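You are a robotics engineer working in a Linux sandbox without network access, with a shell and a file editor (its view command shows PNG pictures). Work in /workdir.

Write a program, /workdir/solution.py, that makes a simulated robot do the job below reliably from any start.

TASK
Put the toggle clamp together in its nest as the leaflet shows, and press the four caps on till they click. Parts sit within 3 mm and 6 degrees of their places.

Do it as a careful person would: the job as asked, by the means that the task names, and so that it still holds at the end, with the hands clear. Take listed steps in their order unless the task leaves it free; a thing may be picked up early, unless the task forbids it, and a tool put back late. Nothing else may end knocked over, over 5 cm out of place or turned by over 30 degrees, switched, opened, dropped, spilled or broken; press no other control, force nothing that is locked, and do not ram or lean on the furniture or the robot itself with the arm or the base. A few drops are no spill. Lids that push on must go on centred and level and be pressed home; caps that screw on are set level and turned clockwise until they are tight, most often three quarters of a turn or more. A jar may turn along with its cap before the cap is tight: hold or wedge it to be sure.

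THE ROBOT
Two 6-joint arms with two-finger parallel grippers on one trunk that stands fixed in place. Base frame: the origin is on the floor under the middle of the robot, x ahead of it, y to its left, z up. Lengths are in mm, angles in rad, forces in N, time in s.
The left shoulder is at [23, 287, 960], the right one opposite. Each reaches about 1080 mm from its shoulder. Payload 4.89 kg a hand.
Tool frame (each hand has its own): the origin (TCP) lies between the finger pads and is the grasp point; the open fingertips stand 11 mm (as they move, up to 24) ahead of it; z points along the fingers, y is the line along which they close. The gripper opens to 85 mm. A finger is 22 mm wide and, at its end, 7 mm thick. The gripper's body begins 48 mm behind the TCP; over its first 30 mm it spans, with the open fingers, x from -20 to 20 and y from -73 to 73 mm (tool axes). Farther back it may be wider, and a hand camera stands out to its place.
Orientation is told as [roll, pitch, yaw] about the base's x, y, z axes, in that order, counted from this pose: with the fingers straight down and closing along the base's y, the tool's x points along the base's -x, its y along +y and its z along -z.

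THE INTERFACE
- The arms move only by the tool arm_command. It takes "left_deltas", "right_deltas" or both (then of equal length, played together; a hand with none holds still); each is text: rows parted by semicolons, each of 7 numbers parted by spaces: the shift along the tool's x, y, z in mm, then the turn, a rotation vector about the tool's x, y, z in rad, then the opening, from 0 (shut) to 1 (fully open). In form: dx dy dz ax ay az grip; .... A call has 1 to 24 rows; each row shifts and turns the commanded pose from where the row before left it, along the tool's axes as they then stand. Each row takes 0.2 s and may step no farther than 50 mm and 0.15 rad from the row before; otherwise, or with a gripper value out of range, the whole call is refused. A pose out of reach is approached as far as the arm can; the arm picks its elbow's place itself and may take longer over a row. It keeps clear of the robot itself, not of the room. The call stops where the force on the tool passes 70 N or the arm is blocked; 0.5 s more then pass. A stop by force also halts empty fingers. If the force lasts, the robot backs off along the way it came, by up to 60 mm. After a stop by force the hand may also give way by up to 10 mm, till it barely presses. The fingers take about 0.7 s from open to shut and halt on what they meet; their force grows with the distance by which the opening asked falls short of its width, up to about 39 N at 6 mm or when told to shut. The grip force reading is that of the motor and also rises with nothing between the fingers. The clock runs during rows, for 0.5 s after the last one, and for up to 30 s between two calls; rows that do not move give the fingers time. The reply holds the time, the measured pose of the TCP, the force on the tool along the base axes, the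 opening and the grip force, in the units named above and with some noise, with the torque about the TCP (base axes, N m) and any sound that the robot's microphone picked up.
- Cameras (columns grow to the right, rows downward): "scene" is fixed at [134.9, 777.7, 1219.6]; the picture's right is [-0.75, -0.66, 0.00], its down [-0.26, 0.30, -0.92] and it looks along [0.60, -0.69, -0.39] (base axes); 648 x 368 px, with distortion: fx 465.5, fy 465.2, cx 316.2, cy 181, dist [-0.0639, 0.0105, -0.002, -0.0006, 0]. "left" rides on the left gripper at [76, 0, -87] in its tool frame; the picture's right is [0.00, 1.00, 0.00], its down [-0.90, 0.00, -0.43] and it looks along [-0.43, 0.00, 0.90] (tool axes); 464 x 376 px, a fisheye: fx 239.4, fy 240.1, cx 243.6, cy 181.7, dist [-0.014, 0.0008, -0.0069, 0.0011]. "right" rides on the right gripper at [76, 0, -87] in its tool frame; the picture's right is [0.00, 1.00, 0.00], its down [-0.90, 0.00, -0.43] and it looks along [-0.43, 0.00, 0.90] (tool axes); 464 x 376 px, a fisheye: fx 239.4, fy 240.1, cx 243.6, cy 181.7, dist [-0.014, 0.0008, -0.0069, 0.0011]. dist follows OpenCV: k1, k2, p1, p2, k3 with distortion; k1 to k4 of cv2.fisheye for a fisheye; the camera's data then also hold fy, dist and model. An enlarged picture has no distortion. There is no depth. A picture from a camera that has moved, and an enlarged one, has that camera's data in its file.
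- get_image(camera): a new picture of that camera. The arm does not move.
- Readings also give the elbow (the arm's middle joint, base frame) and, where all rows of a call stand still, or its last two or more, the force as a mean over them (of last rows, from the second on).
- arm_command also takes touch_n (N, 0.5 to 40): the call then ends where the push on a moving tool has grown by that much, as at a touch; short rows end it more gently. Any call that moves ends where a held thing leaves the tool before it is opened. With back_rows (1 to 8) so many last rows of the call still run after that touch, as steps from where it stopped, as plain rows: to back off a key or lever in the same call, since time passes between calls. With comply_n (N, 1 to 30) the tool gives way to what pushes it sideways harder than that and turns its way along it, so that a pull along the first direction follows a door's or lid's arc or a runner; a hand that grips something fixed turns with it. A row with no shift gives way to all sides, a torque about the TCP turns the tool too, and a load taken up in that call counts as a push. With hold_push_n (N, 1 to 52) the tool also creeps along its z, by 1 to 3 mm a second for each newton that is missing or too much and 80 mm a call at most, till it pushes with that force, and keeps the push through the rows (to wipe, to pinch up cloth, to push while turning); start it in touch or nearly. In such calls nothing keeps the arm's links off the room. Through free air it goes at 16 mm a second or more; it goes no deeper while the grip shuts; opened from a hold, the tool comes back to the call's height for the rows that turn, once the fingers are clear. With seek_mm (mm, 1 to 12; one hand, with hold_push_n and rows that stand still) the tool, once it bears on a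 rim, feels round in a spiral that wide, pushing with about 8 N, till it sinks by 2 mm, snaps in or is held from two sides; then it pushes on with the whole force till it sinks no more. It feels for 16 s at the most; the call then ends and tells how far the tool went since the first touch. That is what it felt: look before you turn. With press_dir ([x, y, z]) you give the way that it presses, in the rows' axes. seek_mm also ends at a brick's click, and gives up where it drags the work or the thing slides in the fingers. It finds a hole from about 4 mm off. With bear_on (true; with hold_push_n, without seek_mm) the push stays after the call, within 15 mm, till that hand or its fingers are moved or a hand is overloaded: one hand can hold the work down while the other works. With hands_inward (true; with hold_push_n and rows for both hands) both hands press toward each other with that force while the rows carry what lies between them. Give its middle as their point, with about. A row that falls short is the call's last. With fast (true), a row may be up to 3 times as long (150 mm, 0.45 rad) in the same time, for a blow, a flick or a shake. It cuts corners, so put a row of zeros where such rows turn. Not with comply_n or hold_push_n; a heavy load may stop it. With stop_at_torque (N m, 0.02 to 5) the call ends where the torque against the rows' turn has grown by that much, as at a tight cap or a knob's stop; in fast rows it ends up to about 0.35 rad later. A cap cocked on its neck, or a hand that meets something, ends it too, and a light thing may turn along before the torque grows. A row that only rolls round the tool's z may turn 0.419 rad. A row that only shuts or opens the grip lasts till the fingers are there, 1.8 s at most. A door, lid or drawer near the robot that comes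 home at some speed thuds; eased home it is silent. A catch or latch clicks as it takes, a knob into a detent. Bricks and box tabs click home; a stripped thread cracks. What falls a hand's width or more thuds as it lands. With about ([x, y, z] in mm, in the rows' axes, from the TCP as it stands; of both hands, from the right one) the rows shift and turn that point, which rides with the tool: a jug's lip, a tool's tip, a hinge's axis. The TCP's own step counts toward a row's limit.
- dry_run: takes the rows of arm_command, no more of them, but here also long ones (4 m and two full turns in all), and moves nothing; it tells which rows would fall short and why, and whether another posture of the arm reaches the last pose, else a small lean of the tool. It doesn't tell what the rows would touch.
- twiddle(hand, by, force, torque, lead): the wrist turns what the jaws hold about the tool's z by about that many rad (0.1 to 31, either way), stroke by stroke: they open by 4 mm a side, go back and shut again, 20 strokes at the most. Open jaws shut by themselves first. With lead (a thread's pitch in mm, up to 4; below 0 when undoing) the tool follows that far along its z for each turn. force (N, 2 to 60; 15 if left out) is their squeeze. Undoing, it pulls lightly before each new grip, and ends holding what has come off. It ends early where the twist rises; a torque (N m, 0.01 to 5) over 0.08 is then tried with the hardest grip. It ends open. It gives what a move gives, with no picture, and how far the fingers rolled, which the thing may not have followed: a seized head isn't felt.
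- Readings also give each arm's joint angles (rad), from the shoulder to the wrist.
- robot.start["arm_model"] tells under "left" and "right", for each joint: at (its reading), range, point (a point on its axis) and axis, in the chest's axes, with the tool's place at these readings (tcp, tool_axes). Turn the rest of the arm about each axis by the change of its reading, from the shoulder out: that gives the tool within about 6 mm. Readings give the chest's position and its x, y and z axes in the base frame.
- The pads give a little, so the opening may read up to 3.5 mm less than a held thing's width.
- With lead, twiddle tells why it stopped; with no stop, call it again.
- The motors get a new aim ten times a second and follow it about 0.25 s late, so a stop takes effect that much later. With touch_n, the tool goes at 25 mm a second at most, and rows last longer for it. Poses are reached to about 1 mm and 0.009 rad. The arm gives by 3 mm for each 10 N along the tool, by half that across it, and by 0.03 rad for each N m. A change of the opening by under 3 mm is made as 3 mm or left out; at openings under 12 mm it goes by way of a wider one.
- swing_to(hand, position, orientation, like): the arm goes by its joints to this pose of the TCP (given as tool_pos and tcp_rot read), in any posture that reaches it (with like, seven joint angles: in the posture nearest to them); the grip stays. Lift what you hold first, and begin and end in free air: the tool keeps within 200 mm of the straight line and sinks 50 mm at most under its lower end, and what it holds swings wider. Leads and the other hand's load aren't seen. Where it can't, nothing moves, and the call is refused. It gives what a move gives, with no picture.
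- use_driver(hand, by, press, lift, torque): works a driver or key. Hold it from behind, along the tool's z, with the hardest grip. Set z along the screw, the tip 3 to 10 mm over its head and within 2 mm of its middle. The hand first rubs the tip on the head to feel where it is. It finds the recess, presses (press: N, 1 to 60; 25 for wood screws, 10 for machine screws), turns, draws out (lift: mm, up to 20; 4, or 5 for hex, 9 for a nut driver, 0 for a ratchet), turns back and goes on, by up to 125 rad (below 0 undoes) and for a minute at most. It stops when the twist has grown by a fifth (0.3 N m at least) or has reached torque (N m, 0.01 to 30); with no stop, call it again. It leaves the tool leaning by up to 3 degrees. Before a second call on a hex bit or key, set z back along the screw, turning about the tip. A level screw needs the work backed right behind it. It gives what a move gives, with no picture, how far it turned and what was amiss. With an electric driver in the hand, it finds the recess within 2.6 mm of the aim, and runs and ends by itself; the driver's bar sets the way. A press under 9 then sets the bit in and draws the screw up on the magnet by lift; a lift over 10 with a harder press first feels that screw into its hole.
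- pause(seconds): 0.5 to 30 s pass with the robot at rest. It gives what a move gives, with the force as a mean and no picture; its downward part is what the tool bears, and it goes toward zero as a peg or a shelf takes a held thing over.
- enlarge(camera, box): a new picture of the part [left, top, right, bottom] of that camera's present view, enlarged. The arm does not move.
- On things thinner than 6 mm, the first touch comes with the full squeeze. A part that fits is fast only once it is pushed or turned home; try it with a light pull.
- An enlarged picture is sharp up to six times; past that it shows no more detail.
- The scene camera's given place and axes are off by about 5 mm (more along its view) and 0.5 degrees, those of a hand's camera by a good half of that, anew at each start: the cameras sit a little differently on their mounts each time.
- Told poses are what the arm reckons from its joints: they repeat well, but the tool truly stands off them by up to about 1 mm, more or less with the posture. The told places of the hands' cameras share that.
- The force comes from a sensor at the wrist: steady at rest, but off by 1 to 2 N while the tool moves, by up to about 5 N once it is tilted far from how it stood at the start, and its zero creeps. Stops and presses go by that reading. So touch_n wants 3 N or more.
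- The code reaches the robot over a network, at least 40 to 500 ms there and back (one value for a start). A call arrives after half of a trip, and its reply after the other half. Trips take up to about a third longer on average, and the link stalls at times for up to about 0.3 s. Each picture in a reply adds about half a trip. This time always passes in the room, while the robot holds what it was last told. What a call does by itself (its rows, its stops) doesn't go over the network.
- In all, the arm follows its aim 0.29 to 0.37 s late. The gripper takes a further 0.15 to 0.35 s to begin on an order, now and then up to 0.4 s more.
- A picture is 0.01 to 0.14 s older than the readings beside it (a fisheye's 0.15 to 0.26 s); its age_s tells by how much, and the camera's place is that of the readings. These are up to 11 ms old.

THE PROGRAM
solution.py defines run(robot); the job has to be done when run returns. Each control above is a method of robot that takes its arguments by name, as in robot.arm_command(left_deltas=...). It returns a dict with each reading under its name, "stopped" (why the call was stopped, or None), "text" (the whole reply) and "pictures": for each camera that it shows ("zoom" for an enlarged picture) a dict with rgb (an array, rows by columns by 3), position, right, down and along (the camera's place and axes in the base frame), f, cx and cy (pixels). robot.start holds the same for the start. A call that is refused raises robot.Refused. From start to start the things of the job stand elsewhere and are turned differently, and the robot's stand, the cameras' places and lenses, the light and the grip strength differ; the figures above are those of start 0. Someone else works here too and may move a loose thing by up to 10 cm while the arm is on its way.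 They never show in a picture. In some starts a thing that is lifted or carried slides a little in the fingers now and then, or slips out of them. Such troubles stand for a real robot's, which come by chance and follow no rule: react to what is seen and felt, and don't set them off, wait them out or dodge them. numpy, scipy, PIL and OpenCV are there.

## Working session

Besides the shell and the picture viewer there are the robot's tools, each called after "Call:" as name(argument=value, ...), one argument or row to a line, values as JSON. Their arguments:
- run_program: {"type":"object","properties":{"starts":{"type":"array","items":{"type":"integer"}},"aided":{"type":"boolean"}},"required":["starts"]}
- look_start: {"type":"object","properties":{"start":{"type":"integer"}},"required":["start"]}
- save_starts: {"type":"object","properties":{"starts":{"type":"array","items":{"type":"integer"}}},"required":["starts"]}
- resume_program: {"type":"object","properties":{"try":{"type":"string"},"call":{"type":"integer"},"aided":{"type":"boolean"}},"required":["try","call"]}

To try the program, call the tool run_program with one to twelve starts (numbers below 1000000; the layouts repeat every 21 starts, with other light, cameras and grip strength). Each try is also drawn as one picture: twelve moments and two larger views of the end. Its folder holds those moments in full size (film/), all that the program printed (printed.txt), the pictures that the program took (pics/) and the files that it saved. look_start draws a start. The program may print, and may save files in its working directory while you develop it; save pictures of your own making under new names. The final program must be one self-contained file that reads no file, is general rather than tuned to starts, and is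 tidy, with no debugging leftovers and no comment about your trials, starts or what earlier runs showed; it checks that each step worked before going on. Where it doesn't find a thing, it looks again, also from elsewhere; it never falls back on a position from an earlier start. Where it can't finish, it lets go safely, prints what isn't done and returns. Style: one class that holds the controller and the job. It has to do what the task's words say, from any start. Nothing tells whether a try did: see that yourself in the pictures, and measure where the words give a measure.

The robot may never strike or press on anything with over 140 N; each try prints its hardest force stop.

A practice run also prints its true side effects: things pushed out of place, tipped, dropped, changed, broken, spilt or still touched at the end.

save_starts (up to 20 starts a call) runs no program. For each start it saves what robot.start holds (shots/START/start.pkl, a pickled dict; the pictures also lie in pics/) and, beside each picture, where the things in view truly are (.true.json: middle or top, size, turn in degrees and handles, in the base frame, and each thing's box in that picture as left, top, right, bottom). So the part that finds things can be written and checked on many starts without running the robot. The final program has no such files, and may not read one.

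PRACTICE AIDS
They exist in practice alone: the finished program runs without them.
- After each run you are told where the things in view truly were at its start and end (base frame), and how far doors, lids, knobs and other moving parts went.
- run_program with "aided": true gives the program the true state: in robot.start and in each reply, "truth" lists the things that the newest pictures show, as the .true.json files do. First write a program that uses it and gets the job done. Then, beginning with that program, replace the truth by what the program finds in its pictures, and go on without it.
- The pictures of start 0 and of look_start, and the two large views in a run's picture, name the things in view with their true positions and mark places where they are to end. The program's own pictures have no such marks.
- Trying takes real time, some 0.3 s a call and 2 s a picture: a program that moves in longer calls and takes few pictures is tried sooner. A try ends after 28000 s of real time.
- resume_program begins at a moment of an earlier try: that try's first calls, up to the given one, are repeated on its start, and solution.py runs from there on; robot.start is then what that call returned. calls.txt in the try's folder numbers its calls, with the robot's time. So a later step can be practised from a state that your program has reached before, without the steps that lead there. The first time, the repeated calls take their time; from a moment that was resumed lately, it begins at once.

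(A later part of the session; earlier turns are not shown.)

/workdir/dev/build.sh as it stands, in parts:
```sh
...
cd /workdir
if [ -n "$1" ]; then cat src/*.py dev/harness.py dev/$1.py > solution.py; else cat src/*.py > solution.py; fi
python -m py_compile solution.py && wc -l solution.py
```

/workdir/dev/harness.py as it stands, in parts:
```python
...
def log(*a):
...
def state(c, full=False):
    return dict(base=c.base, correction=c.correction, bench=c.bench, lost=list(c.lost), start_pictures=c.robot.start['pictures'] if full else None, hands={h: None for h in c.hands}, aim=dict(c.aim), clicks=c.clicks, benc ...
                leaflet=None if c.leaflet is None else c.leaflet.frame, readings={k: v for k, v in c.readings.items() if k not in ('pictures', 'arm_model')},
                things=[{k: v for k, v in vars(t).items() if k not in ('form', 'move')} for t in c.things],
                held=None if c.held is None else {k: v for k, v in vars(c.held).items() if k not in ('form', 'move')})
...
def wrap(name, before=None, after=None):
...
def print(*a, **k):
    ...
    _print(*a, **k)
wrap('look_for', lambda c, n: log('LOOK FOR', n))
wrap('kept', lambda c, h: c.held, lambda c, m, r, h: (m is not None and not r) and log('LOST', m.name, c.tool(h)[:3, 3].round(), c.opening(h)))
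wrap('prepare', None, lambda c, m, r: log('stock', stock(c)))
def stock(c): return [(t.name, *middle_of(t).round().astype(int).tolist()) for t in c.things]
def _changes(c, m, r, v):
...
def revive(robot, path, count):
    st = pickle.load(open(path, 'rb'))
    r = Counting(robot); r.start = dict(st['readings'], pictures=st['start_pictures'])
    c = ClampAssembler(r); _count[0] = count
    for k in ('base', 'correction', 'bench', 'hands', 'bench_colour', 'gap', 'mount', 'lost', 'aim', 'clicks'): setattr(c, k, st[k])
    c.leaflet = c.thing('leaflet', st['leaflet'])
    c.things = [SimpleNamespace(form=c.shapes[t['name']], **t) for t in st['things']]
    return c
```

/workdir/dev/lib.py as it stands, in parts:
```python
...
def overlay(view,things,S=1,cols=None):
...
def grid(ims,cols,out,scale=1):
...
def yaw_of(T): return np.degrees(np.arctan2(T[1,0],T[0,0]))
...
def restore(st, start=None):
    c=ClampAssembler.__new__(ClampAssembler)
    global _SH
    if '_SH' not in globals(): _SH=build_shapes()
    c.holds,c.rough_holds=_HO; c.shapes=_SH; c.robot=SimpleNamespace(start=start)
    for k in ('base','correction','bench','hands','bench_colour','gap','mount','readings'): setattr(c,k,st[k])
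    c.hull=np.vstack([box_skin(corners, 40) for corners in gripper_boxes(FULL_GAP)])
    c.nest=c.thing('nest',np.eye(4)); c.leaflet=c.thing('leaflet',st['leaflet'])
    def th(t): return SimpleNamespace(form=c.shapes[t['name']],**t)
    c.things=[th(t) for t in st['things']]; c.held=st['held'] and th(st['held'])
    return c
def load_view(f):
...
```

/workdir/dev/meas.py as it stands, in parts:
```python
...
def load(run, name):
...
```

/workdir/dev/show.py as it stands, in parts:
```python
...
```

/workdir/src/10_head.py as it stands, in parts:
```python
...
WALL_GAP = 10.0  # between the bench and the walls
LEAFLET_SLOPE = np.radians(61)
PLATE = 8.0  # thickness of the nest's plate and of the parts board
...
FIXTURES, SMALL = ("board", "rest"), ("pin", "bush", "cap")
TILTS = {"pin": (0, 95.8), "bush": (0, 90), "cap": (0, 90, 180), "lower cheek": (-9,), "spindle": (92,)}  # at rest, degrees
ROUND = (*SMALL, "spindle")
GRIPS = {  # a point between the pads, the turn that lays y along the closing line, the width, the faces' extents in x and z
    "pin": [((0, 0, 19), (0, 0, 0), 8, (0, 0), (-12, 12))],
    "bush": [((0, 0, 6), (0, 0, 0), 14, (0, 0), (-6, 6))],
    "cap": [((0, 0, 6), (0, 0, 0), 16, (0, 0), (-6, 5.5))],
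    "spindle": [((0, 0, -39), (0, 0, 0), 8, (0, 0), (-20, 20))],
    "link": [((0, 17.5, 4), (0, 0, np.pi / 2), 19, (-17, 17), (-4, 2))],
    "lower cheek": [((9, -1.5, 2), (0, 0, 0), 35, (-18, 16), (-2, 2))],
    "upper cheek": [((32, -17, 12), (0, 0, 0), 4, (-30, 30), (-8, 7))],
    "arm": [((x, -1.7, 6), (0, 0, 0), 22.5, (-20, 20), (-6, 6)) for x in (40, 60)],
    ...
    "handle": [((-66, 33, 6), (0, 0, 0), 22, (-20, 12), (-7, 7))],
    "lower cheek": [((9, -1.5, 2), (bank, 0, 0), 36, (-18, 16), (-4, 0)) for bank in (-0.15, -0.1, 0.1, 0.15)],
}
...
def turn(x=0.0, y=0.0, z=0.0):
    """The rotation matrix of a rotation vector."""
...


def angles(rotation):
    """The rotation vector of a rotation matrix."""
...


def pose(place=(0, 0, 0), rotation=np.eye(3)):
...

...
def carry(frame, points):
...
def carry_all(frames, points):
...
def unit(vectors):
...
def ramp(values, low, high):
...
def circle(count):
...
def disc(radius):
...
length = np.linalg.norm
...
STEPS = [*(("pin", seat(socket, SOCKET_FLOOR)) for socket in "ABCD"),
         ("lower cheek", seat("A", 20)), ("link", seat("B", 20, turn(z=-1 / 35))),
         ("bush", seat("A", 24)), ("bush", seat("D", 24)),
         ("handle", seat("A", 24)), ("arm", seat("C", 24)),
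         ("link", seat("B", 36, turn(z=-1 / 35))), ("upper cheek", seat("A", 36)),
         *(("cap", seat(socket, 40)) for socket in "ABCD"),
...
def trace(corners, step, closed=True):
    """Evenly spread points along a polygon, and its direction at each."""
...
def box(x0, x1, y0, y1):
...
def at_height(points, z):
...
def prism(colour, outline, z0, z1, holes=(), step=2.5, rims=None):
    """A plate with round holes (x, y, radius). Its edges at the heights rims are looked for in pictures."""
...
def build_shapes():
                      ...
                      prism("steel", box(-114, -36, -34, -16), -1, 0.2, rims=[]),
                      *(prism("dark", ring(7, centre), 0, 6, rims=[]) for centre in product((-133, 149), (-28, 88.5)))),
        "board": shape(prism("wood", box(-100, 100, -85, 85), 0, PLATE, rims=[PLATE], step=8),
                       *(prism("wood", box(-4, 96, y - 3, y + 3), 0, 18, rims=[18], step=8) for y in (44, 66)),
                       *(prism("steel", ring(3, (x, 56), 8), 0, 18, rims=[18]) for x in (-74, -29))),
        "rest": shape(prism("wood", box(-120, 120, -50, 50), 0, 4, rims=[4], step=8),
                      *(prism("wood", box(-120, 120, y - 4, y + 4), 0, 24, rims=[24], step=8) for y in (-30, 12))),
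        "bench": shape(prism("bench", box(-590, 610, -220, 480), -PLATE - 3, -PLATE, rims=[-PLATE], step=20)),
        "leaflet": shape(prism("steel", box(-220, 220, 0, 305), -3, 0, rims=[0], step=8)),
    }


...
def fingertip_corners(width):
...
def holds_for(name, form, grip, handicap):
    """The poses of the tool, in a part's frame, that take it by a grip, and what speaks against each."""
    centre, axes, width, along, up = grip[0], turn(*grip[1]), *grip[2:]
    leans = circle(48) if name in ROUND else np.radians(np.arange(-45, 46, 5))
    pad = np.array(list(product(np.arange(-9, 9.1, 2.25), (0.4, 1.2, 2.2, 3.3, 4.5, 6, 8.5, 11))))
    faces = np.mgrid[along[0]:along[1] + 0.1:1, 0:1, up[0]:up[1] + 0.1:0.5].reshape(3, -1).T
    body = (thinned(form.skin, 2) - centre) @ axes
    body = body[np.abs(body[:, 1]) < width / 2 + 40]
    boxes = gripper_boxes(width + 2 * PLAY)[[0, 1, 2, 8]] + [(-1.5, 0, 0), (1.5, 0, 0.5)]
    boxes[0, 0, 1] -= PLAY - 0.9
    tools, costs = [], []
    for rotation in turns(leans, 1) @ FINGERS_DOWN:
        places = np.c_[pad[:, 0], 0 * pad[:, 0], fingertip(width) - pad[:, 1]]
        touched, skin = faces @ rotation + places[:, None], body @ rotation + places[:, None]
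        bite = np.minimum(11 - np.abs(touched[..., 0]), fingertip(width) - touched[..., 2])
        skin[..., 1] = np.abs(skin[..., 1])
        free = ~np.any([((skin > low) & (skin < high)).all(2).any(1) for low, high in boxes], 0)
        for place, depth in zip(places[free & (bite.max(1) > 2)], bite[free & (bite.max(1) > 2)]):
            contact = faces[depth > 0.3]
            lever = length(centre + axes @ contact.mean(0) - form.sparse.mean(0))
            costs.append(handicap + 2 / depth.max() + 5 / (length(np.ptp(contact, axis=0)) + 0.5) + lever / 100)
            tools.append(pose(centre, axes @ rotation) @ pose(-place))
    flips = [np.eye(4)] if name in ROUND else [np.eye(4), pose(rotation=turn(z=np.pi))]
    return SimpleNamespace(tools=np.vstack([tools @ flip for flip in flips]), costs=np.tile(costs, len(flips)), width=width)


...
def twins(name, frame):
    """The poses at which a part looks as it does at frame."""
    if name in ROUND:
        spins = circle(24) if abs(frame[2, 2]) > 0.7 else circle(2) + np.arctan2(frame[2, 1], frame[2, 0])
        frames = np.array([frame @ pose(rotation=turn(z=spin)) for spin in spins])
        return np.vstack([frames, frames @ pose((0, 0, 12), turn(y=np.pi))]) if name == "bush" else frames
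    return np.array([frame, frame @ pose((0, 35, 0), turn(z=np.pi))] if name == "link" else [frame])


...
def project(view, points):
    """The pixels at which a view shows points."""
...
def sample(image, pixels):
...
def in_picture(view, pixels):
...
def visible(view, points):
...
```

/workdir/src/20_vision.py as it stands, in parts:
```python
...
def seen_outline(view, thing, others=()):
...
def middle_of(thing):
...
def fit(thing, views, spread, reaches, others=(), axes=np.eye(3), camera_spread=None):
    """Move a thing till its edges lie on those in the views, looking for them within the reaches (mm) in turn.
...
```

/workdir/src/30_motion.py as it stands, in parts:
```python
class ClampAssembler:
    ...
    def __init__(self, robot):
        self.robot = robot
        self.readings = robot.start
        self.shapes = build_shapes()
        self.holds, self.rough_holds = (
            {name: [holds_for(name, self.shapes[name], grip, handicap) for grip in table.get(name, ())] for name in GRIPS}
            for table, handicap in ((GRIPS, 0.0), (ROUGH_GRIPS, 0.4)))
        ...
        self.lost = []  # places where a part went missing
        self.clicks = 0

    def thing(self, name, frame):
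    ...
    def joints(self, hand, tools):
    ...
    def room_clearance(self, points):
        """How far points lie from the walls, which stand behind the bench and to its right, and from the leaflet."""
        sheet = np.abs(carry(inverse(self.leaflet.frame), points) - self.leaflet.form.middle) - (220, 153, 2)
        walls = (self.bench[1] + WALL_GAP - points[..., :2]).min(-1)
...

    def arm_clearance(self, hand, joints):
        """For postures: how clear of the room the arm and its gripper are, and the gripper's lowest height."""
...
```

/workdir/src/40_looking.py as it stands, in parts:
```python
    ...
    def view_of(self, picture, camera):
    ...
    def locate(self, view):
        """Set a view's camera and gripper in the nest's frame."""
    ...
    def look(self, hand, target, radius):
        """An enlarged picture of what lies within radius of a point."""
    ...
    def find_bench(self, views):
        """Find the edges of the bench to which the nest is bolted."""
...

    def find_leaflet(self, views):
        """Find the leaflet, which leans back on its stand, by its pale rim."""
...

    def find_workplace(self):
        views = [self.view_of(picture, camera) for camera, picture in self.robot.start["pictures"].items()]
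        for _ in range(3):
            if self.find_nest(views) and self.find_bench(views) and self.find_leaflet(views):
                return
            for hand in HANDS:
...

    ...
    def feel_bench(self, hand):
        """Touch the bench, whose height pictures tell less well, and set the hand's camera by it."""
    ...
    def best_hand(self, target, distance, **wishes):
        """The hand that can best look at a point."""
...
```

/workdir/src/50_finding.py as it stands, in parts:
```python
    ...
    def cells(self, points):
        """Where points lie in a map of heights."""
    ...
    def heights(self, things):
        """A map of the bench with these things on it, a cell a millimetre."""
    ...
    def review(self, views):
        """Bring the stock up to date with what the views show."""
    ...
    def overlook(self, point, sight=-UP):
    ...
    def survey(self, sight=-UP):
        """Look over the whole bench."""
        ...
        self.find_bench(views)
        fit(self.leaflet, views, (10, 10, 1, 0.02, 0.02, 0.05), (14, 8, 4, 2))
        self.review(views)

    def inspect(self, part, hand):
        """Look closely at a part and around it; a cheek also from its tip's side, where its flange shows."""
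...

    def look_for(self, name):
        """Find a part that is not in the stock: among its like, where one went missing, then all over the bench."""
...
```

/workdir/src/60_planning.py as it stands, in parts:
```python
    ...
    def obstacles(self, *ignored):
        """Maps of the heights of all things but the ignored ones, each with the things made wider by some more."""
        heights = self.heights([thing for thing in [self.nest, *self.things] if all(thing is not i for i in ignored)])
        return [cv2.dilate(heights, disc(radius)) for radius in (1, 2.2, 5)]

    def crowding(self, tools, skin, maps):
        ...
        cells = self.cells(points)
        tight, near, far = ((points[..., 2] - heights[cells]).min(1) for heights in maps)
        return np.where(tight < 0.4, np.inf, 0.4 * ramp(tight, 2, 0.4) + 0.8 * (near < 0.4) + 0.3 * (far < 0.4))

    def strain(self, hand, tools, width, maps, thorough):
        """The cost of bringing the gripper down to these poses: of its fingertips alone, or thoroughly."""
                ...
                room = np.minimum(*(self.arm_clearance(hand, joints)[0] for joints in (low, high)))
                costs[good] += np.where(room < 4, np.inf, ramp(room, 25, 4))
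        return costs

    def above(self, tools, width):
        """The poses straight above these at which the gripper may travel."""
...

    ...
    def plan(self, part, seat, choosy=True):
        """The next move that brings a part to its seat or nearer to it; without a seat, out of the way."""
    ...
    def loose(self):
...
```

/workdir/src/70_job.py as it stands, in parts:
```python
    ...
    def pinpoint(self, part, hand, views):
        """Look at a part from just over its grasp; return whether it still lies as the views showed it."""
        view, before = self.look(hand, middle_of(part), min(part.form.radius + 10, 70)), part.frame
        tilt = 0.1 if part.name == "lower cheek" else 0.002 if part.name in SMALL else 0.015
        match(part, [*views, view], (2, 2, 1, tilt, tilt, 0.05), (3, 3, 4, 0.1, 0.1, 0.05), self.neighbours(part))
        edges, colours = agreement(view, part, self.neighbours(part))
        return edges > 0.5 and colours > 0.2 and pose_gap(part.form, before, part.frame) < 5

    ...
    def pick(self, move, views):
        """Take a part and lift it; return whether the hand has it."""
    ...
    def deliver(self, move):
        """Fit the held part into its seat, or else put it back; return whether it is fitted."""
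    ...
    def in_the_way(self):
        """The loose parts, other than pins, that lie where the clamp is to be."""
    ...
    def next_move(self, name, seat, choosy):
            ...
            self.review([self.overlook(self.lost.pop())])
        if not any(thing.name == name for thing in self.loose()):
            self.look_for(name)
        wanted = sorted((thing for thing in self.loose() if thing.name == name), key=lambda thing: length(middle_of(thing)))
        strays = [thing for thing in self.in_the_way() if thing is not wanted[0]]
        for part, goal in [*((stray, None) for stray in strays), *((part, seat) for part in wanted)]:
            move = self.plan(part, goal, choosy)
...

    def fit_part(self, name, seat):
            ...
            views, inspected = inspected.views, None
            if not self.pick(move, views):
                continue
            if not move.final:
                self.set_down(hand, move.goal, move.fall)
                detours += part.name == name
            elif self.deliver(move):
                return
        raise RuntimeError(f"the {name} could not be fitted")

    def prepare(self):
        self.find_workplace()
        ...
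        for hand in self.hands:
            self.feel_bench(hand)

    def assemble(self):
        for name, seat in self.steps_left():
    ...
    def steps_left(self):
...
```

View /tmp/m.png

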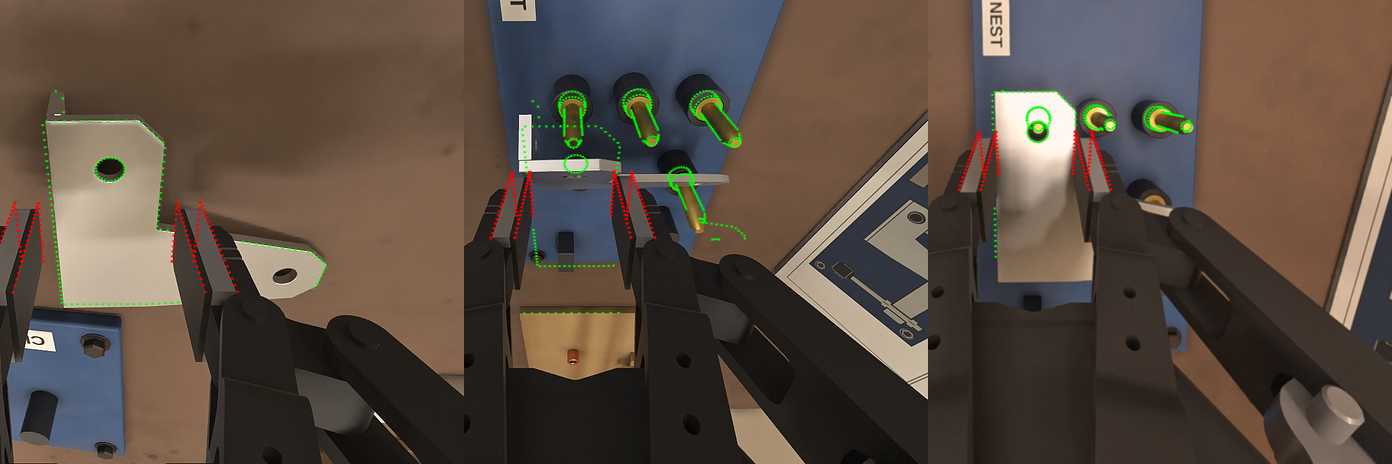

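```bash
cd /workdir; export OMP_NUM_THREADS=1 OPENBLAS_NUM_THREADS=1
cat > /tmp/t.py <<'E'
exec(open('/workdir/dev/lib.py').read())
ims=[]
for r,n,pt in [('012_start43',350,(73,219,1)),('012_start45',210,(163,214,-1)),('012_start45',283,(315,277,-1)),('012_start46',315,(34,161,1)),('012_start50',402,(168,195,-3)),('012_start51',169,(-309,58,16)),('012_start49',262,(-234,77,23)),('012_start45',421,(414,84,18))]:
    fs=[f for f in sorted(glob.glob(f'runs/{r}/v*.pkl')) if int(f[-8:-4])<=n][::-1]
    for f in fs:
        v,st=load_view(f)
        if visible(v,np.array([pt],float)).all(): break
    c=restore(st); im=overlay(v,[c.leaflet]+[t for t in c.things if t.name in FIXTURES])
    u=project(v,np.array(pt,float)); cv2.circle(im,tuple(np.int32(u)),12,(255,0,0),1); ims.append(im)
    print(f, c.room_clearance(np.array([pt],float)))
grid(ims,4,'/tmp/m.png',0.8)
E
python /tmp/t.py
```

```text
runs/012_start43/v0350.pkl [7.42]
runs/012_start45/v0042.pkl [10.96]
runs/012_start45/v0283.pkl [39.]
runs/012_start46/v0315.pkl [19.68]
runs/012_start50/v0337.pkl [21.68]
runs/012_start51/v0031.pkl [137.]
runs/012_start49/v0251.pkl [150.77]
runs/012_start45/v0421.pkl [164.42]
```

View /tmp/m.png

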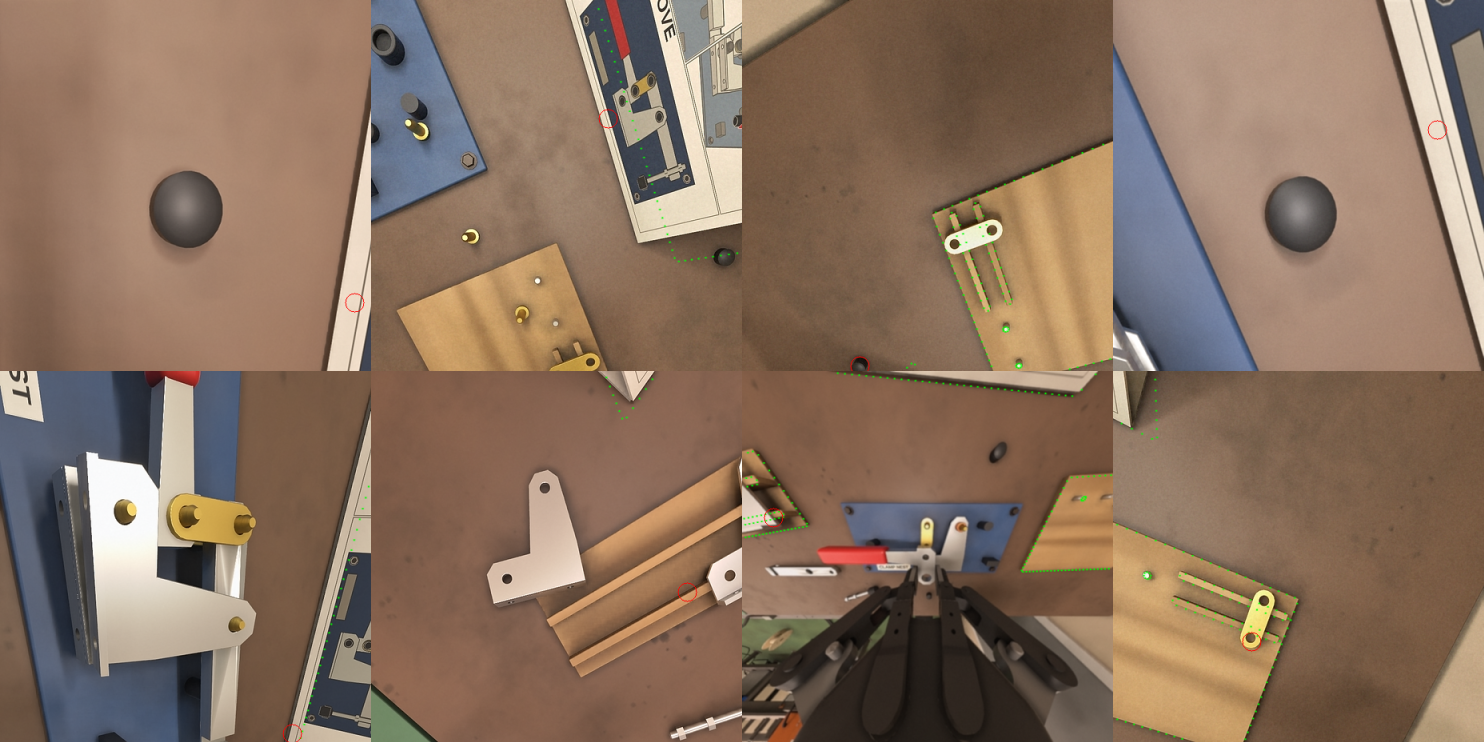

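```bash
cd /workdir; export OMP_NUM_THREADS=1 OPENBLAS_NUM_THREADS=1
python - <<'E'
p='src/40_looking.py'; s=open(p).read()
a=s.index("    def find_leaflet"); b=s.index("    def find_workplace")
s=s[:a]+'''    def find_leaflet(self, views, step):
        """Find the leaflet, which leans back on its stand, by its pale rim: within some steps of where it is thought to be."""
        rim, ways = trace(box(-220, 220, 0, 305), 20)
        pairs = np.stack([at_height(rim + 0.7 * side * ways[:, ::-1] * (-1, 1), 0) for side in (step, -step)])
        places = self.leaflet.frame[:3, 3] + step * at_height(np.mgrid[-30:31, -20:21].reshape(2, -1).T * (1, 0.7), 0)
        best = (0.0, self.leaflet.frame)
        for yaw in np.arange(-8, 9) * step / 145:
            rotation, merit = turn(z=yaw) @ self.leaflet.frame[:3, :3], 0
            for view in views:
                pixels = project(view, pairs[:, None] @ rotation.T + places[:, None])
                within, without = (sample(view.smooth[..., 2], side) + 4 for side in pixels)
                merit += (ramp(np.log(within / without), 0.05, 0.5) * in_picture(view, pixels).all(0)).mean(1) / len(views)
            best = max(best, (merit.max(), pose(places[merit.argmax()], rotation)), key=lambda result: result[0])
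        self.leaflet.frame = best[1]
        fit(self.leaflet, views, (step, step, 1e-3, 0.01, 0.01, 0.02), (step, 0.6 * step, 0.4 * step))
        return best[0] > 0.2

'''+s[b:]
s=s.replace("self.find_bench(views) and self.find_leaflet(views):","self.find_bench(views) and self.find_leaflet(views, 10):")
s=s.replace("""        for _ in range(3):
            if self.find_nest""","""        for _ in range(3):
            self.leaflet = self.thing("leaflet", pose((0, 245, -PLATE), turn(x=LEAFLET_SLOPE)))
            if self.find_nest""")
open(p,'w').write(s)
p='src/50_finding.py'; s=open(p).read()
s=s.replace("        fit(self.leaflet, views, (10, 10, 1, 0.02, 0.02, 0.05), (14, 8, 4, 2))\n","        self.find_leaflet(views, 2.5)\n")
open(p,'w').write(s)
E
cat > /tmp/t.py <<'E'
exec(open('/workdir/dev/lib.py').read())
ims=[]
for r in sys.argv[1:]:
    fs=sorted(glob.glob(f'runs/{r}/s0*.pkl')); st=pickle.load(open(fs[0],'rb')); c=restore(st); n=int(fs[0][-8:-4])
    vs=[load_view(f)[0] for f in sorted(glob.glob(f'runs/{r}/v*.pkl')) if int(f[-8:-4])<=n][-10:]
    for v in vs: c.locate(v)
    old=c.leaflet.frame
    d=lambda F:(F[:3,3].round(),round(yaw_of(F),1),round(np.degrees(np.arccos(F[2,2])),1))
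    c.correction={k:np.eye(4) for k in c.base}; b=c.base; c.base={k:b['scene'] for k in b}
    sv=[c.view_of(p,k) for k,p in st['start_pictures'].items()]
    c.leaflet.frame=pose((0, 245, -PLATE), turn(x=LEAFLET_SLOPE)); t=time.time()
    ok=c.find_leaflet(sv,10); mid=c.leaflet.frame
    ok2=c.find_leaflet(vs,2.5)
    print(r,'old',*d(old),'wide',ok,*d(mid),'fine',ok2,*d(c.leaflet.frame),'%.1fs'%(time.time()-t))
    k=np.argsort([-visible(v,carry(c.leaflet.frame,c.leaflet.form.points)).sum() for v in vs])[:2]
    ims+=[overlay(vs[i],[c.leaflet]) for i in k]
grid(ims,6,'/tmp/m.png',0.55)
E
python /tmp/t.py 012_start{43,45,46,49,50,51,56,57} 011_start21
```

```text
012_start43 old [  5. 238.  -6.] -3.6 59.5 wide True [  6. 247.  -7.] -4.5 60.2 fine False [ -9. 224.  -7.] -5.2 60.2 6.1s
012_start45 old [ 84. 238.  -8.] -1.3 60.5 wide True [ 83. 235.  -7.] -0.4 60.6 fine False [ 52. 213.  -7.] -2.1 60.5 5.9s
012_start46 old [-17. 186.  -8.] 4.3 61.8 wide True [-20. 184.  -8.] 4.2 61.4 fine False [-33. 157.  -8.] 0.6 61.2 6.1s
012_start49 old [-45. 223.  -9.] -3.7 61.6 wide True [-43. 213.  -8.] -3.5 61.2 fine False [-46. 222.  -8.] -3.7 61.0 6.1s
012_start50 old [-22. 253.  -8.] -8.1 61.3 wide True [-21. 227.  -8.] -11.5 60.8 fine False [-32. 224.  -8.] -9.6 60.8 6.3s
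012_start51 old [-44. 226.  -4.] 7.3 58.8 wide True [-39. 230.  -6.] 8.6 59.6 fine False [-25. 229.  -6.] 7.2 59.5 5.9s
012_start56 old [ 51. 215.  -6.] -8.6 59.4 wide True [ 46. 216.  -7.] -7.8 60.2 fine False [ 29. 211.  -7.] -8.2 60.2 6.1s
012_start57 old [113. 202.  -6.] 0.4 59.8 wide True [ 91. 201.  -7.] 0.6 60.6 fine False [ 94. 203.  -8.] 0.2 60.7 5.9s
011_start21 old [ 23. 174.  -7.] 0.9 60.1 wide True [ 18. 175.  -7.] 1.4 60.5 fine False [ 22. 170.  -7.] -0.5 60.5 6.1s
```

View /tmp/m.png

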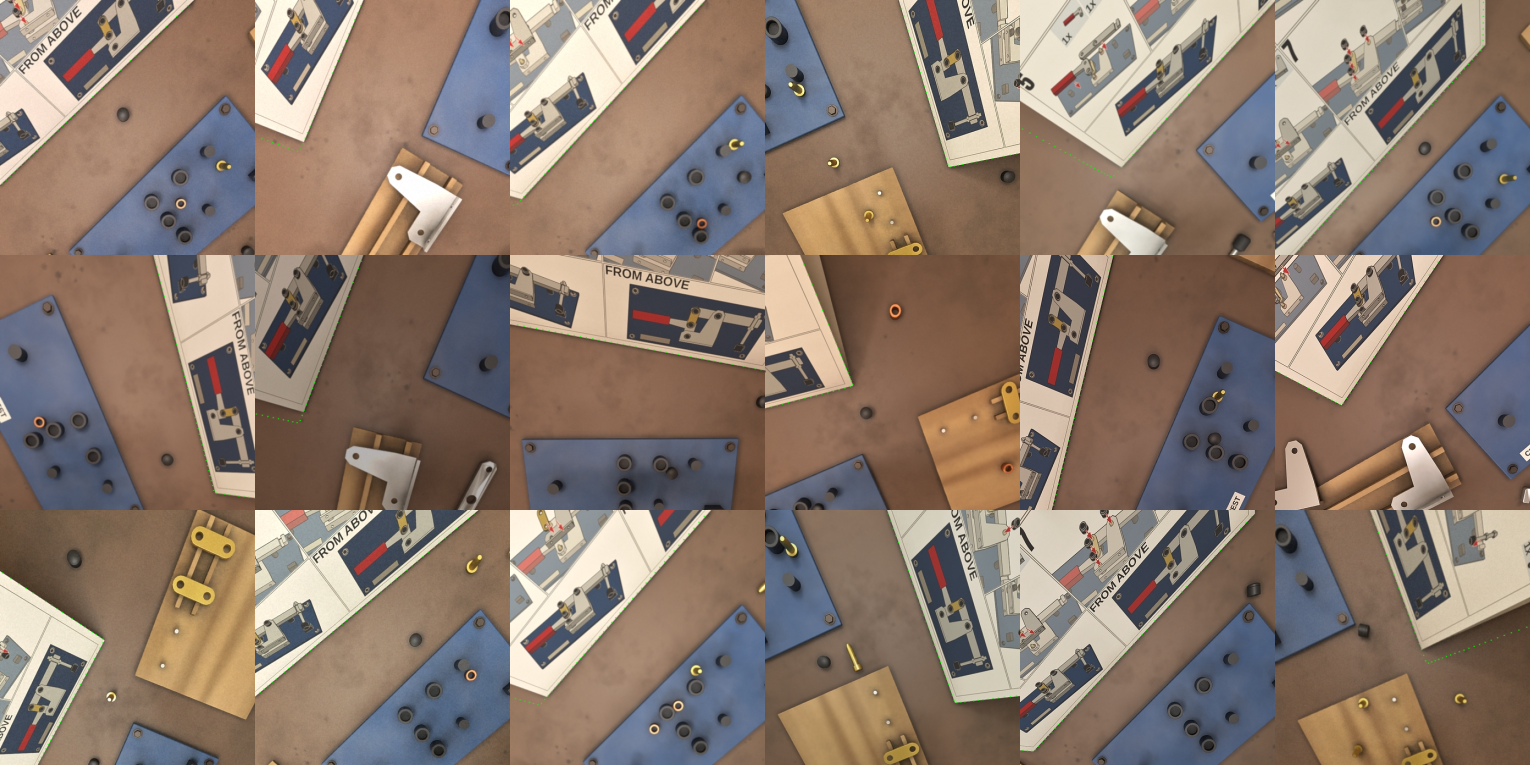

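```bash
cd /workdir; export OMP_NUM_THREADS=1 OPENBLAS_NUM_THREADS=1
cat > /tmp/t2.py <<'E'
exec(open('/workdir/dev/lib.py').read())
for r in sys.argv[1:]:
    fs=sorted(glob.glob(f'runs/{r}/s0*.pkl')); st=pickle.load(open(fs[0],'rb')); c=restore(st); n=int(fs[0][-8:-4])
    vs=[load_view(f)[0] for f in sorted(glob.glob(f'runs/{r}/v*.pkl')) if int(f[-8:-4])<=n][-10:]
    for v in vs: c.locate(v)
    c.find_leaflet(vs,2.5); F=c.leaflet.frame; out=[]
    for sgn in (-1,1):
      for ys in (np.arange(3,30,3),np.arange(80,140,4)):
        xs=np.arange(180,250,0.5); prof=0; w=0
        for v in vs:
            P=carry(F,np.stack([sgn*xs[:,None]+0*ys,0*xs[:,None]+ys,0*xs[:,None]+0*ys],-1)); px=project(v,P)
            ok=in_picture(v,px).all(0)
            if ok.any(): prof=prof+np.log(sample(v.smooth[...,2],px)+4)[:,ok].sum(1); w+=ok.sum()
        out.append(xs[np.argmin(np.gradient(prof))] if w else np.nan)
    c.correction={k:np.eye(4) for k in c.base}; b=c.base; c.base={k:b['scene'] for k in b}
    v=c.view_of(st['start_pictures']['scene'],'scene'); ys=np.arange(260,340,1.); xs=np.arange(-180,180,10.)
    P=carry(F,np.stack([0*ys[:,None]+xs,ys[:,None]+0*xs,0*ys[:,None]+0*xs],-1)); g=np.gradient(np.log(sample(v.smooth[...,2],project(v,P))+4).mean(1))
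    print(r,out,'width',out[0]+out[2],out[1]+out[3],'top',ys[np.argmin(g)],ys[np.argmax(g)])
E
python /tmp/t2.py 012_start{43,45,46,49,50,51,56,57} 011_start21
```

```text
012_start43 [np.float64(198.5), nan, np.float64(221.5), np.float64(219.5)] width 420.0 nan top 324.0 260.0
012_start45 [np.float64(202.5), np.float64(210.5), np.float64(220.5), np.float64(220.0)] width 423.0 430.5 top 320.0 311.0
012_start46 [np.float64(202.5), np.float64(201.0), np.float64(219.0), np.float64(220.0)] width 421.5 421.0 top 321.0 313.0
012_start49 [np.float64(203.5), nan, np.float64(219.5), np.float64(220.5)] width 423.0 nan top 298.0 290.0
012_start50 [np.float64(199.0), nan, np.float64(221.0), np.float64(219.0)] width 420.0 nan top 307.0 298.0
012_start51 [np.float64(220.0), np.float64(220.5), np.float64(201.5), nan] width 421.5 nan top 305.0 297.0
012_start56 [np.float64(221.0), np.float64(219.5), np.float64(199.5), np.float64(202.5)] width 420.5 422.0 top 308.0 302.0
012_start57 [np.float64(201.0), np.float64(216.0), np.float64(217.5), np.float64(220.0)] width 418.5 436.0 top 272.0 267.0
011_start21 [np.float64(199.5), np.float64(200.5), np.float64(220.5), np.float64(221.5)] width 420.0 422.0 top 308.0 299.0
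```

```bash
cd /workdir; export OMP_NUM_THREADS=1 OPENBLAS_NUM_THREADS=1
cat > dev/sub.py <<'E'
def sub(p, *pairs):
    p='/workdir/'+p; s=open(p).read()
    for a,b in pairs:
        assert s.count(a)==1,(p,a,s.count(a))
        s=s.replace(a,b)
    open(p,'w').write(s)
def between(p,a,b,new):
    p='/workdir/'+p; s=open(p).read(); i=s.index(a); j=s.index(b,i) if b else len(s)
    open(p,'w').write(s[:i]+new+s[j:])
E
python - <<'E'
exec(open('dev/sub.py').read())
sub('src/10_head.py',
 ("LEAFLET_SLOPE = np.radians(61)","LEAFLET_OUTLINE, LEAFLET_SLOPE = ((-210, 0), (210, 0), (210, 297), (-210, 297)), np.radians(60)"),
 ('prism("steel", box(-220, 220, 0, 305), -3','prism("steel", LEAFLET_OUTLINE, -3'),
 ('''[((9, -1.5, 2), (bank, 0, 0), 36, (-18, 16), (-4, 0)) for bank in (-0.15, -0.1, 0.1, 0.15)],''',
  '''[((9, -1.5, 2), (side * bank, 0, 0), width, (-18, 16), up) for side in (-1, 1)
                    for bank, width, up in ((0.14, 36, (-4, 0)), (0.3, 37, (-7, -3)))],'''),
 ("for place, depth in zip(places[free & (bite.max(1) > 2)], bite[free & (bite.max(1) > 2)]):","for place, depth in zip(places[free & (bite.max(1) > 1.95)], bite[free & (bite.max(1) > 1.95)]):"),
 ("spins = circle(24) if","spins = circle(48) if"),
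)
sub('src/40_looking.py',("trace(box(-220, 220, 0, 305), 20)","trace(LEAFLET_OUTLINE, 20)"))
sub('src/30_motion.py',("- (220, 153, 2)","- (215, 152, 2)"),
 ("        self.clicks = 0\n","        self.setbacks = []  # poses of the tool at which taking or fitting a part failed\n        self.clicks = 0\n"))
sub('src/60_planning.py',
 ('''        return [cv2.dilate(heights, disc(radius)) for radius in (1, 2.2, 5)]''','''        return [cv2.dilate(heights, disc(radius)) for radius in (0, 1, 2.2, 5)]'''),
 ('''        tight, near, far = ((points[..., 2] - heights[cells]).min(1) for heights in maps)
        return np.where(tight < 0.4, np.inf, 0.4 * ramp(tight, 2, 0.4) + 0.8 * (near < 0.4) + 0.3 * (far < 0.4))
''','''        gaps = np.array([(points[..., 2] - heights[cells]).min(1) for heights in maps])
        return np.where(gaps[0] < 0.4, np.inf, 0.4 * ramp(gaps[0], 2, 0.4) + (2, 0.8, 0.3) @ (gaps[1:] < 0.4))
'''),
 ('''                costs[good] += np.where(room < 4, np.inf, ramp(room, 25, 4))
''','''                sight = carry_all(tools[good], np.linspace(0.2, 0.9, 30)[:, None] * self.mount[hand][:3, 3])
                blind = (sight[..., 2] < maps[-1][self.cells(sight)]).any(1)
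                costs[good] += np.where(room < 4, np.inf, ramp(room, 25, 4)) + 0.8 * blind + self.bad_luck(tools[good])
'''),
 ('''    def above(self''','''    def bad_luck(self, tools):
        """The cost of poses that are like ones at which something has failed."""
        return sum(ramp(length((tools - tool)[:, :3, 3], axis=1), 20, 8) * ramp(length((tools - tool)[:, :3, :3], axis=(1, 2)), 1, 0)
                   for tool in self.setbacks)

    def above(self'''),
)
between('src/50_finding.py',"    def look_for(self",None,'''    def spare(self, name):
        """How many more loose parts of a kind are known than are needed."""
        return sum(thing.name == name for thing in self.loose()) - sum(step[0] == name for step in self.steps_left())

    def look_for(self, enough):
        """Look for parts till there are enough: among kinds that seem too many, where one went missing, all over the bench."""
        for sight in (None, (0.3, 0.4, -1), (-0.4, 0.2, -1), (0, 0, -1)):
            if sight is not None and not enough():
                self.survey(unit(np.array(sight)))
            for thing in sorted(self.loose(), key=lambda thing: thing.edges + thing.colours):
                if not enough() and self.spare(thing.name) > 0:
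                    self.inspect(thing, self.best_hand(middle_of(thing), 220))
            while self.lost and not enough():
                self.review([self.overlook(self.lost.pop())])
        return enough()
''')
sub('src/70_job.py',
 ('''        if not any(thing.name == name for thing in self.loose()):
            self.look_for(name)
''','''        if not self.look_for(lambda: any(thing.name == name for thing in self.loose())):
            raise RuntimeError(f"no {name} is to be seen")
'''),
 ('''        strays = [thing for thing in self.in_the_way() if thing is not wanted[0]]
''','''        strays = [thing for thing in self.in_the_way() if thing is not wanted[0] and
                  sum(length(tool[:3, 3] - middle_of(thing)) < 25 for tool in self.setbacks) < 5]
'''),
 ('''            self.feel_bench(hand)
''','''            self.feel_bench(hand)
        self.look_for(lambda: all(self.spare(name) >= 0 for name in GRIPS))
'''),
 ('''        view, before = self.look(hand, middle_of(part), min(part.form.radius + 10, 70)), part.frame
''','''        view, before = self.look(hand, middle_of(part), min(part.form.radius + 10, 70)), part.frame
        if len(seen_outline(view, part, [thing for thing in self.things if thing.fitted])[0]) < 15:
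            return True
'''),
 ('''            if not self.pick(move, views):
                continue
''','''            if not self.pick(move, views):
                self.setbacks.append(move.source @ move.hold)
                continue
'''),
 ('''            elif self.deliver(move):
                return
''','''            elif self.deliver(move):
                return
            else:
                self.setbacks.append(move.goal @ move.hold)
'''),
)
sub('dev/harness.py',("wrap('look_for', lambda c, n: log('LOOK FOR', n))","wrap('look_for', lambda c, e: e() or log('LOOK FOR', {n: c.spare(n) for n in GRIPS if c.spare(n)}))\nwrap('survey', None, lambda c, m, r, *a: log('surveyed', stock(c)))"),
 ("wrap('prepare', None, lambda c, m, r: log('stock', stock(c)))\n",""),("lost=list(c.lost),","lost=list(c.lost), setbacks=list(c.setbacks),"),("'lost', 'aim'","'lost', 'setbacks', 'aim'"))
sub('dev/lib.py',("c.nest=c.thing('nest',np.eye(4));","c.setbacks=st.get('setbacks',[]); c.nest=c.thing('nest',np.eye(4));"))
E
cat > dev/evalplan.py <<'E'
exec(open('/workdir/dev/lib.py').read())
def say(m):
    a,b=m.source@m.hold,m.goal@m.hold
    tl=lambda T:np.degrees(np.arccos(-T[2,2]))
    return '%s%s%s %.1f(%.0f/%.0f)'%(m.part.name.replace(' cheek','')[:5],'' if m.final else '*',m.hand[0].upper(),m.cost,tl(a),tl(b))
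for r in sys.argv[1:]:
    c=restore(pickle.load(open(sorted(glob.glob(f'runs/{r}/s0*.pkl'))[0],'rb'))); t=time.time(); out=[]
    ch=sorted([t for t in c.things if 'cheek' in t.name],key=lambda t:-t.frame[0,3]+3*abs(t.frame[1,3]-45)+3*abs(t.frame[2,3]-16))
    if ch[0].name==ch[1].name:
        for t_,n in zip(ch,('upper cheek','lower cheek')): t_.name=n; t_.form=c.shapes[n]
    def do(part,seat,final):
        for _ in range(4):
            m=c.plan(part,seat if final else None,_==0)
            if m is None: out.append('FAIL '+part.name+str(middle_of(part).round())); part.frame=seat; part.fitted=True; return
            (m.cost>2.2 or not m.final or m.fall) and out.append(say(m)+'f'*bool(m.fall)); m.part.frame=m.goal
            if m.final: part.fitted=True
            if m.part is part and (m.final or not final): return
        out.append('LOOP')
    for th in c.in_the_way(): do(th,np.eye(4),False)
    for name,seat in STEPS:
        cands=[t for t in c.loose() if t.name==name]
        if not cands: out.append('none '+name); continue
        do(min(cands,key=lambda t:length(middle_of(t))),seat,True)
    print(r,'%.0fs'%(time.time()-t),' | '.join(out),flush=True)
import resource; print('peak MB', resource.getrusage(resource.RUSAGE_SELF).ru_maxrss//1024)
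E
(python dev/evalplan.py 012_start{45,57,46,43} 011_start{21,27} > /tmp/a.txt 2>&1 & python dev/evalplan.py 011_start{37,23} 012_start{49,50,51,56} > /tmp/b.txt 2>&1; wait); cat /tmp/a.txt /tmp/b.txt; sed -i 's/ims+=.*//; s/^grid.*//' /tmp/t.py; python /tmp/t.py 012_start{43,45,46,49,50,51,56,57} 011_start21
```

```text
012_start45 27s cap*R 0.9(0/0) | bush*L 5.0(0/0) | bushR 4.2(52/38)f | none cap
Traceback (most recent call last):
  File "/workdir/dev/evalplan.py", line 23, in <module>
    do(min(cands,key=lambda t:length(middle_of(t))),seat,True)
    ~~^^^^^^^^^^^^^^^^^^^^^^^^^^^^^^^^^^^^^^^^^^^^^^^^^^^^^^^^
  File "/workdir/dev/evalplan.py", line 13, in do
    m=c.plan(part,seat if final else None,_==0)
  File "src", line 1380, in plan
  File "src", line 1373, in aside
  File "src", line 1339, in best_move
  File "<string>", line 21, in __missing__
  File "src", line 319, in holds_for
ValueError: matmul: Input operand 1 has a mismatch in its core dimension 0, with gufunc signature (n?,k),(k,m?)->(n?,m?) (size 4 is different from 0)
Traceback (most recent call last):
  File "/workdir/dev/evalplan.py", line 23, in <module>
    do(min(cands,key=lambda t:length(middle_of(t))),seat,True)
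    ~~^^^^^^^^^^^^^^^^^^^^^^^^^^^^^^^^^^^^^^^^^^^^^^^^^^^^^^^^
  File "/workdir/dev/evalplan.py", line 13, in do
    m=c.plan(part,seat if final else None,_==0)
  File "src", line 1380, in plan
  File "src", line 1373, in aside
  File "src", line 1339, in best_move
  File "<string>", line 21, in __missing__
  File "src", line 319, in holds_for
ValueError: matmul: Input operand 1 has a mismatch in its core dimension 0, with gufunc signature (n?,k),(k,m?)->(n?,m?) (size 4 is different from 0)
012_start43 old [  5. 238.  -6.] -3.6 59.5 wide True [-16. 221.  -8.] -6.6 59.8 fine False [ -5. 224.  -8.] -5.4 59.8 6.0s
012_start45 old [ 84. 238.  -8.] -1.3 60.5 wide True [ 70. 225.  -7.] -4.3 59.3 fine False [ 62. 213.  -7.] -2.2 59.3 5.8s
012_start46 old [-17. 186.  -8.] 4.3 61.8 wide True [-36. 163.  -8.] 1.3 60.0 fine False [-23. 157.  -8.] 0.7 60.1 6.0s
012_start49 old [-45. 223.  -9.] -3.7 61.6 wide True [-52. 214.  -8.] -3.0 59.7 fine False [-38. 222.  -8.] -3.2 59.7 6.0s
012_start50 old [-22. 253.  -8.] -8.1 61.3 wide True [-16. 249.  -8.] -10.7 60.3 fine False [-23. 223.  -8.] -9.6 60.4 5.8s
012_start51 old [-44. 226.  -4.] 7.3 58.8 wide True [-41. 230.  -8.] 6.9 60.0 fine False [-35. 228.  -8.] 7.0 59.7 5.8s
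012_start56 old [ 51. 215.  -6.] -8.6 59.4 wide True [ 52. 215.  -8.] -7.1 60.0 fine False [ 39. 210.  -8.] -8.2 59.8 6.0s
012_start57 old [113. 202.  -6.] 0.4 59.8 wide True [102. 202.  -8.] 0.6 59.6 fine False [104. 203.  -8.] 0.4 59.8 5.7s
011_start21 old [ 23. 174.  -7.] 0.9 60.1 wide True [ 17. 176.  -8.] -1.4 60.1 fine False [ 13. 170.  -8.] -0.6 60.0 5.8s
```

```bash
cd /workdir; export OMP_NUM_THREADS=1 OPENBLAS_NUM_THREADS=1
python - <<'E'
exec(open('dev/sub.py').read())
sub('src/10_head.py',
 ('''[((9, -1.5, 2), (side * bank, 0, 0), width, (-18, 16), up) for side in (-1, 1)
                    for bank, width, up in ((0.14, 36, (-4, 0)), (0.3, 37, (-7, -3)))],''',
 '''[((9, y, 2), (bank, 0, 0), width, (-18, 16), (top - 4, top))
                    for bank, y, width, top in ((-0.3, -1.5, 36, -3), (-0.14, -1.5, 36, 0), (0.14, -2, 37, 0), (0.3, -3, 38, -3))],'''))
sub('src/50_finding.py',("find_leaflet(views, 2.5)","find_leaflet(views, 3)"))
E
(python dev/evalplan.py 012_start{57,46,43} 011_start{21,27} > /tmp/a.txt 2>&1 & python dev/evalplan.py 011_start{37,23} 012_start{49,50,51,56} > /tmp/b.txt 2>&1; wait); cat /tmp/a.txt /tmp/b.txt
```

```text
012_start57 25s bush*L 0.9(0/0) | cap*R 1.6(0/0) | pin*R 6.4(2/2) | pinL 3.3(58/38) | FAIL lower cheek[-442.  182.   -3.] | none bush
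012_start46 22s bush*L 1.2(0/0)
012_start43 20s bush*L 0.9(0/0)
011_start21 20s lower*L 2.0(12/13) | handl*R 1.5(15/15) | cap*R 5.8(0/0) | capL 3.3(60/30)
011_start27 18s lower*L 1.4(9/10)
peak MB 209
011_start37 29s cap*R 1.0(0/0) | cap*R 1.2(0/0) | lower*L 4.1(15/23) | bushR 4.8(45/45)f | bush*R 6.1(8/8) | bushR 4.1(22/68)f
011_start23 17s bushR 4.5(45/45)f
012_start49 21s bush*L 2.0(0/0) | lowerL 2.9(14/15)
012_start50 23s cap*R 6.7(0/0) | handlR 2.3(0/0) | capR 3.2(60/30)
012_start51 19s cap*L 2.1(7/8) | lower*L 2.4(15/17)
012_start56 19s bush*R 1.0(0/0) | pin*R 2.9(43/52) | capR 2.9(30/30)
peak MB 208
```

```bash
cd /workdir; export OMP_NUM_THREADS=1 OPENBLAS_NUM_THREADS=1
cat > /tmp/t.py <<'E'
exec(open('/workdir/dev/lib.py').read())
c=restore(pickle.load(open('runs/012_start57/final.pkl','rb')))
p=[t for t in c.things if t.name=='lower cheek'][0]
print(p.frame, p.edges, np.degrees(angles(p.frame[:3,:3])), c.bench)
maps=c.obstacles(p); hand='left'
extra=[holds_for(p.name,p.form,g,0) for g in [((9,-4,2),(0.45,0,0),39,(-18,16),(-9.6,-5.6))]]
for h in c.holds[p.name]+c.rough_holds[p.name]+extra:
    T=p.frame@h.tools; w=h.width
    j,e=c.joints(hand,T); j2,e2=c.joints(hand,c.above(T,w))
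    a=c.strain(hand,T,w,maps,False); b=c.strain(hand,T,w,maps,True)
    print(hand,len(T),'easy',e.sum(),(e&e2).sum(),'tips',np.isfinite(a).sum(),'all',np.isfinite(b).sum(),(b+h.costs).min().round(2),'max elbow',j[:,2].max().round(2),j2[:,2].max().round(2), 'room',c.arm_clearance(hand,j2)[0].max(), 'lowest tip', max(carry(t,fingertip_corners(w))[:,2].min() for t in T).round(1))
E
python /tmp/t.py; python dev/show.py 1.4 2 012_start57:235 012_start57:237
```

```text
[[   1.     -0.06    0.02 -465.43]
 [   0.06    0.98    0.21  153.09]
 [  -0.03   -0.21    0.98   10.44]
 [   0.      0.      0.      1.  ]] 0.8363406400422791 [-12.13   1.6    3.52] [[-584.45 -219.18]
 [ 615.55  480.82]]
left 1936 easy 0 0 tips 0 all 0 inf max elbow 0.0 0.0 room 193.76663340343168 lowest tip 6.9
left 1096 easy 0 0 tips 0 all 0 inf max elbow 0.0 0.0 room 164.7734780479501 lowest tip -4.9
left 1676 easy 0 0 tips 0 all 0 inf max elbow 0.0 0.0 room 181.9915587718807 lowest tip 2.1
left 1888 easy 1848 1462 tips 56 all 0 inf max elbow 0.51 0.4 room 198.75511776566975 lowest tip 9.8
left 884 easy 884 884 tips 18 all 0 inf max elbow 0.83 0.77 room 198.8482751897883 lowest tip 6.0
left 8 easy 8 8 tips 0 all 0 inf max elbow 1.03 0.99 room 196.93632911197835 lowest tip -0.8
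```

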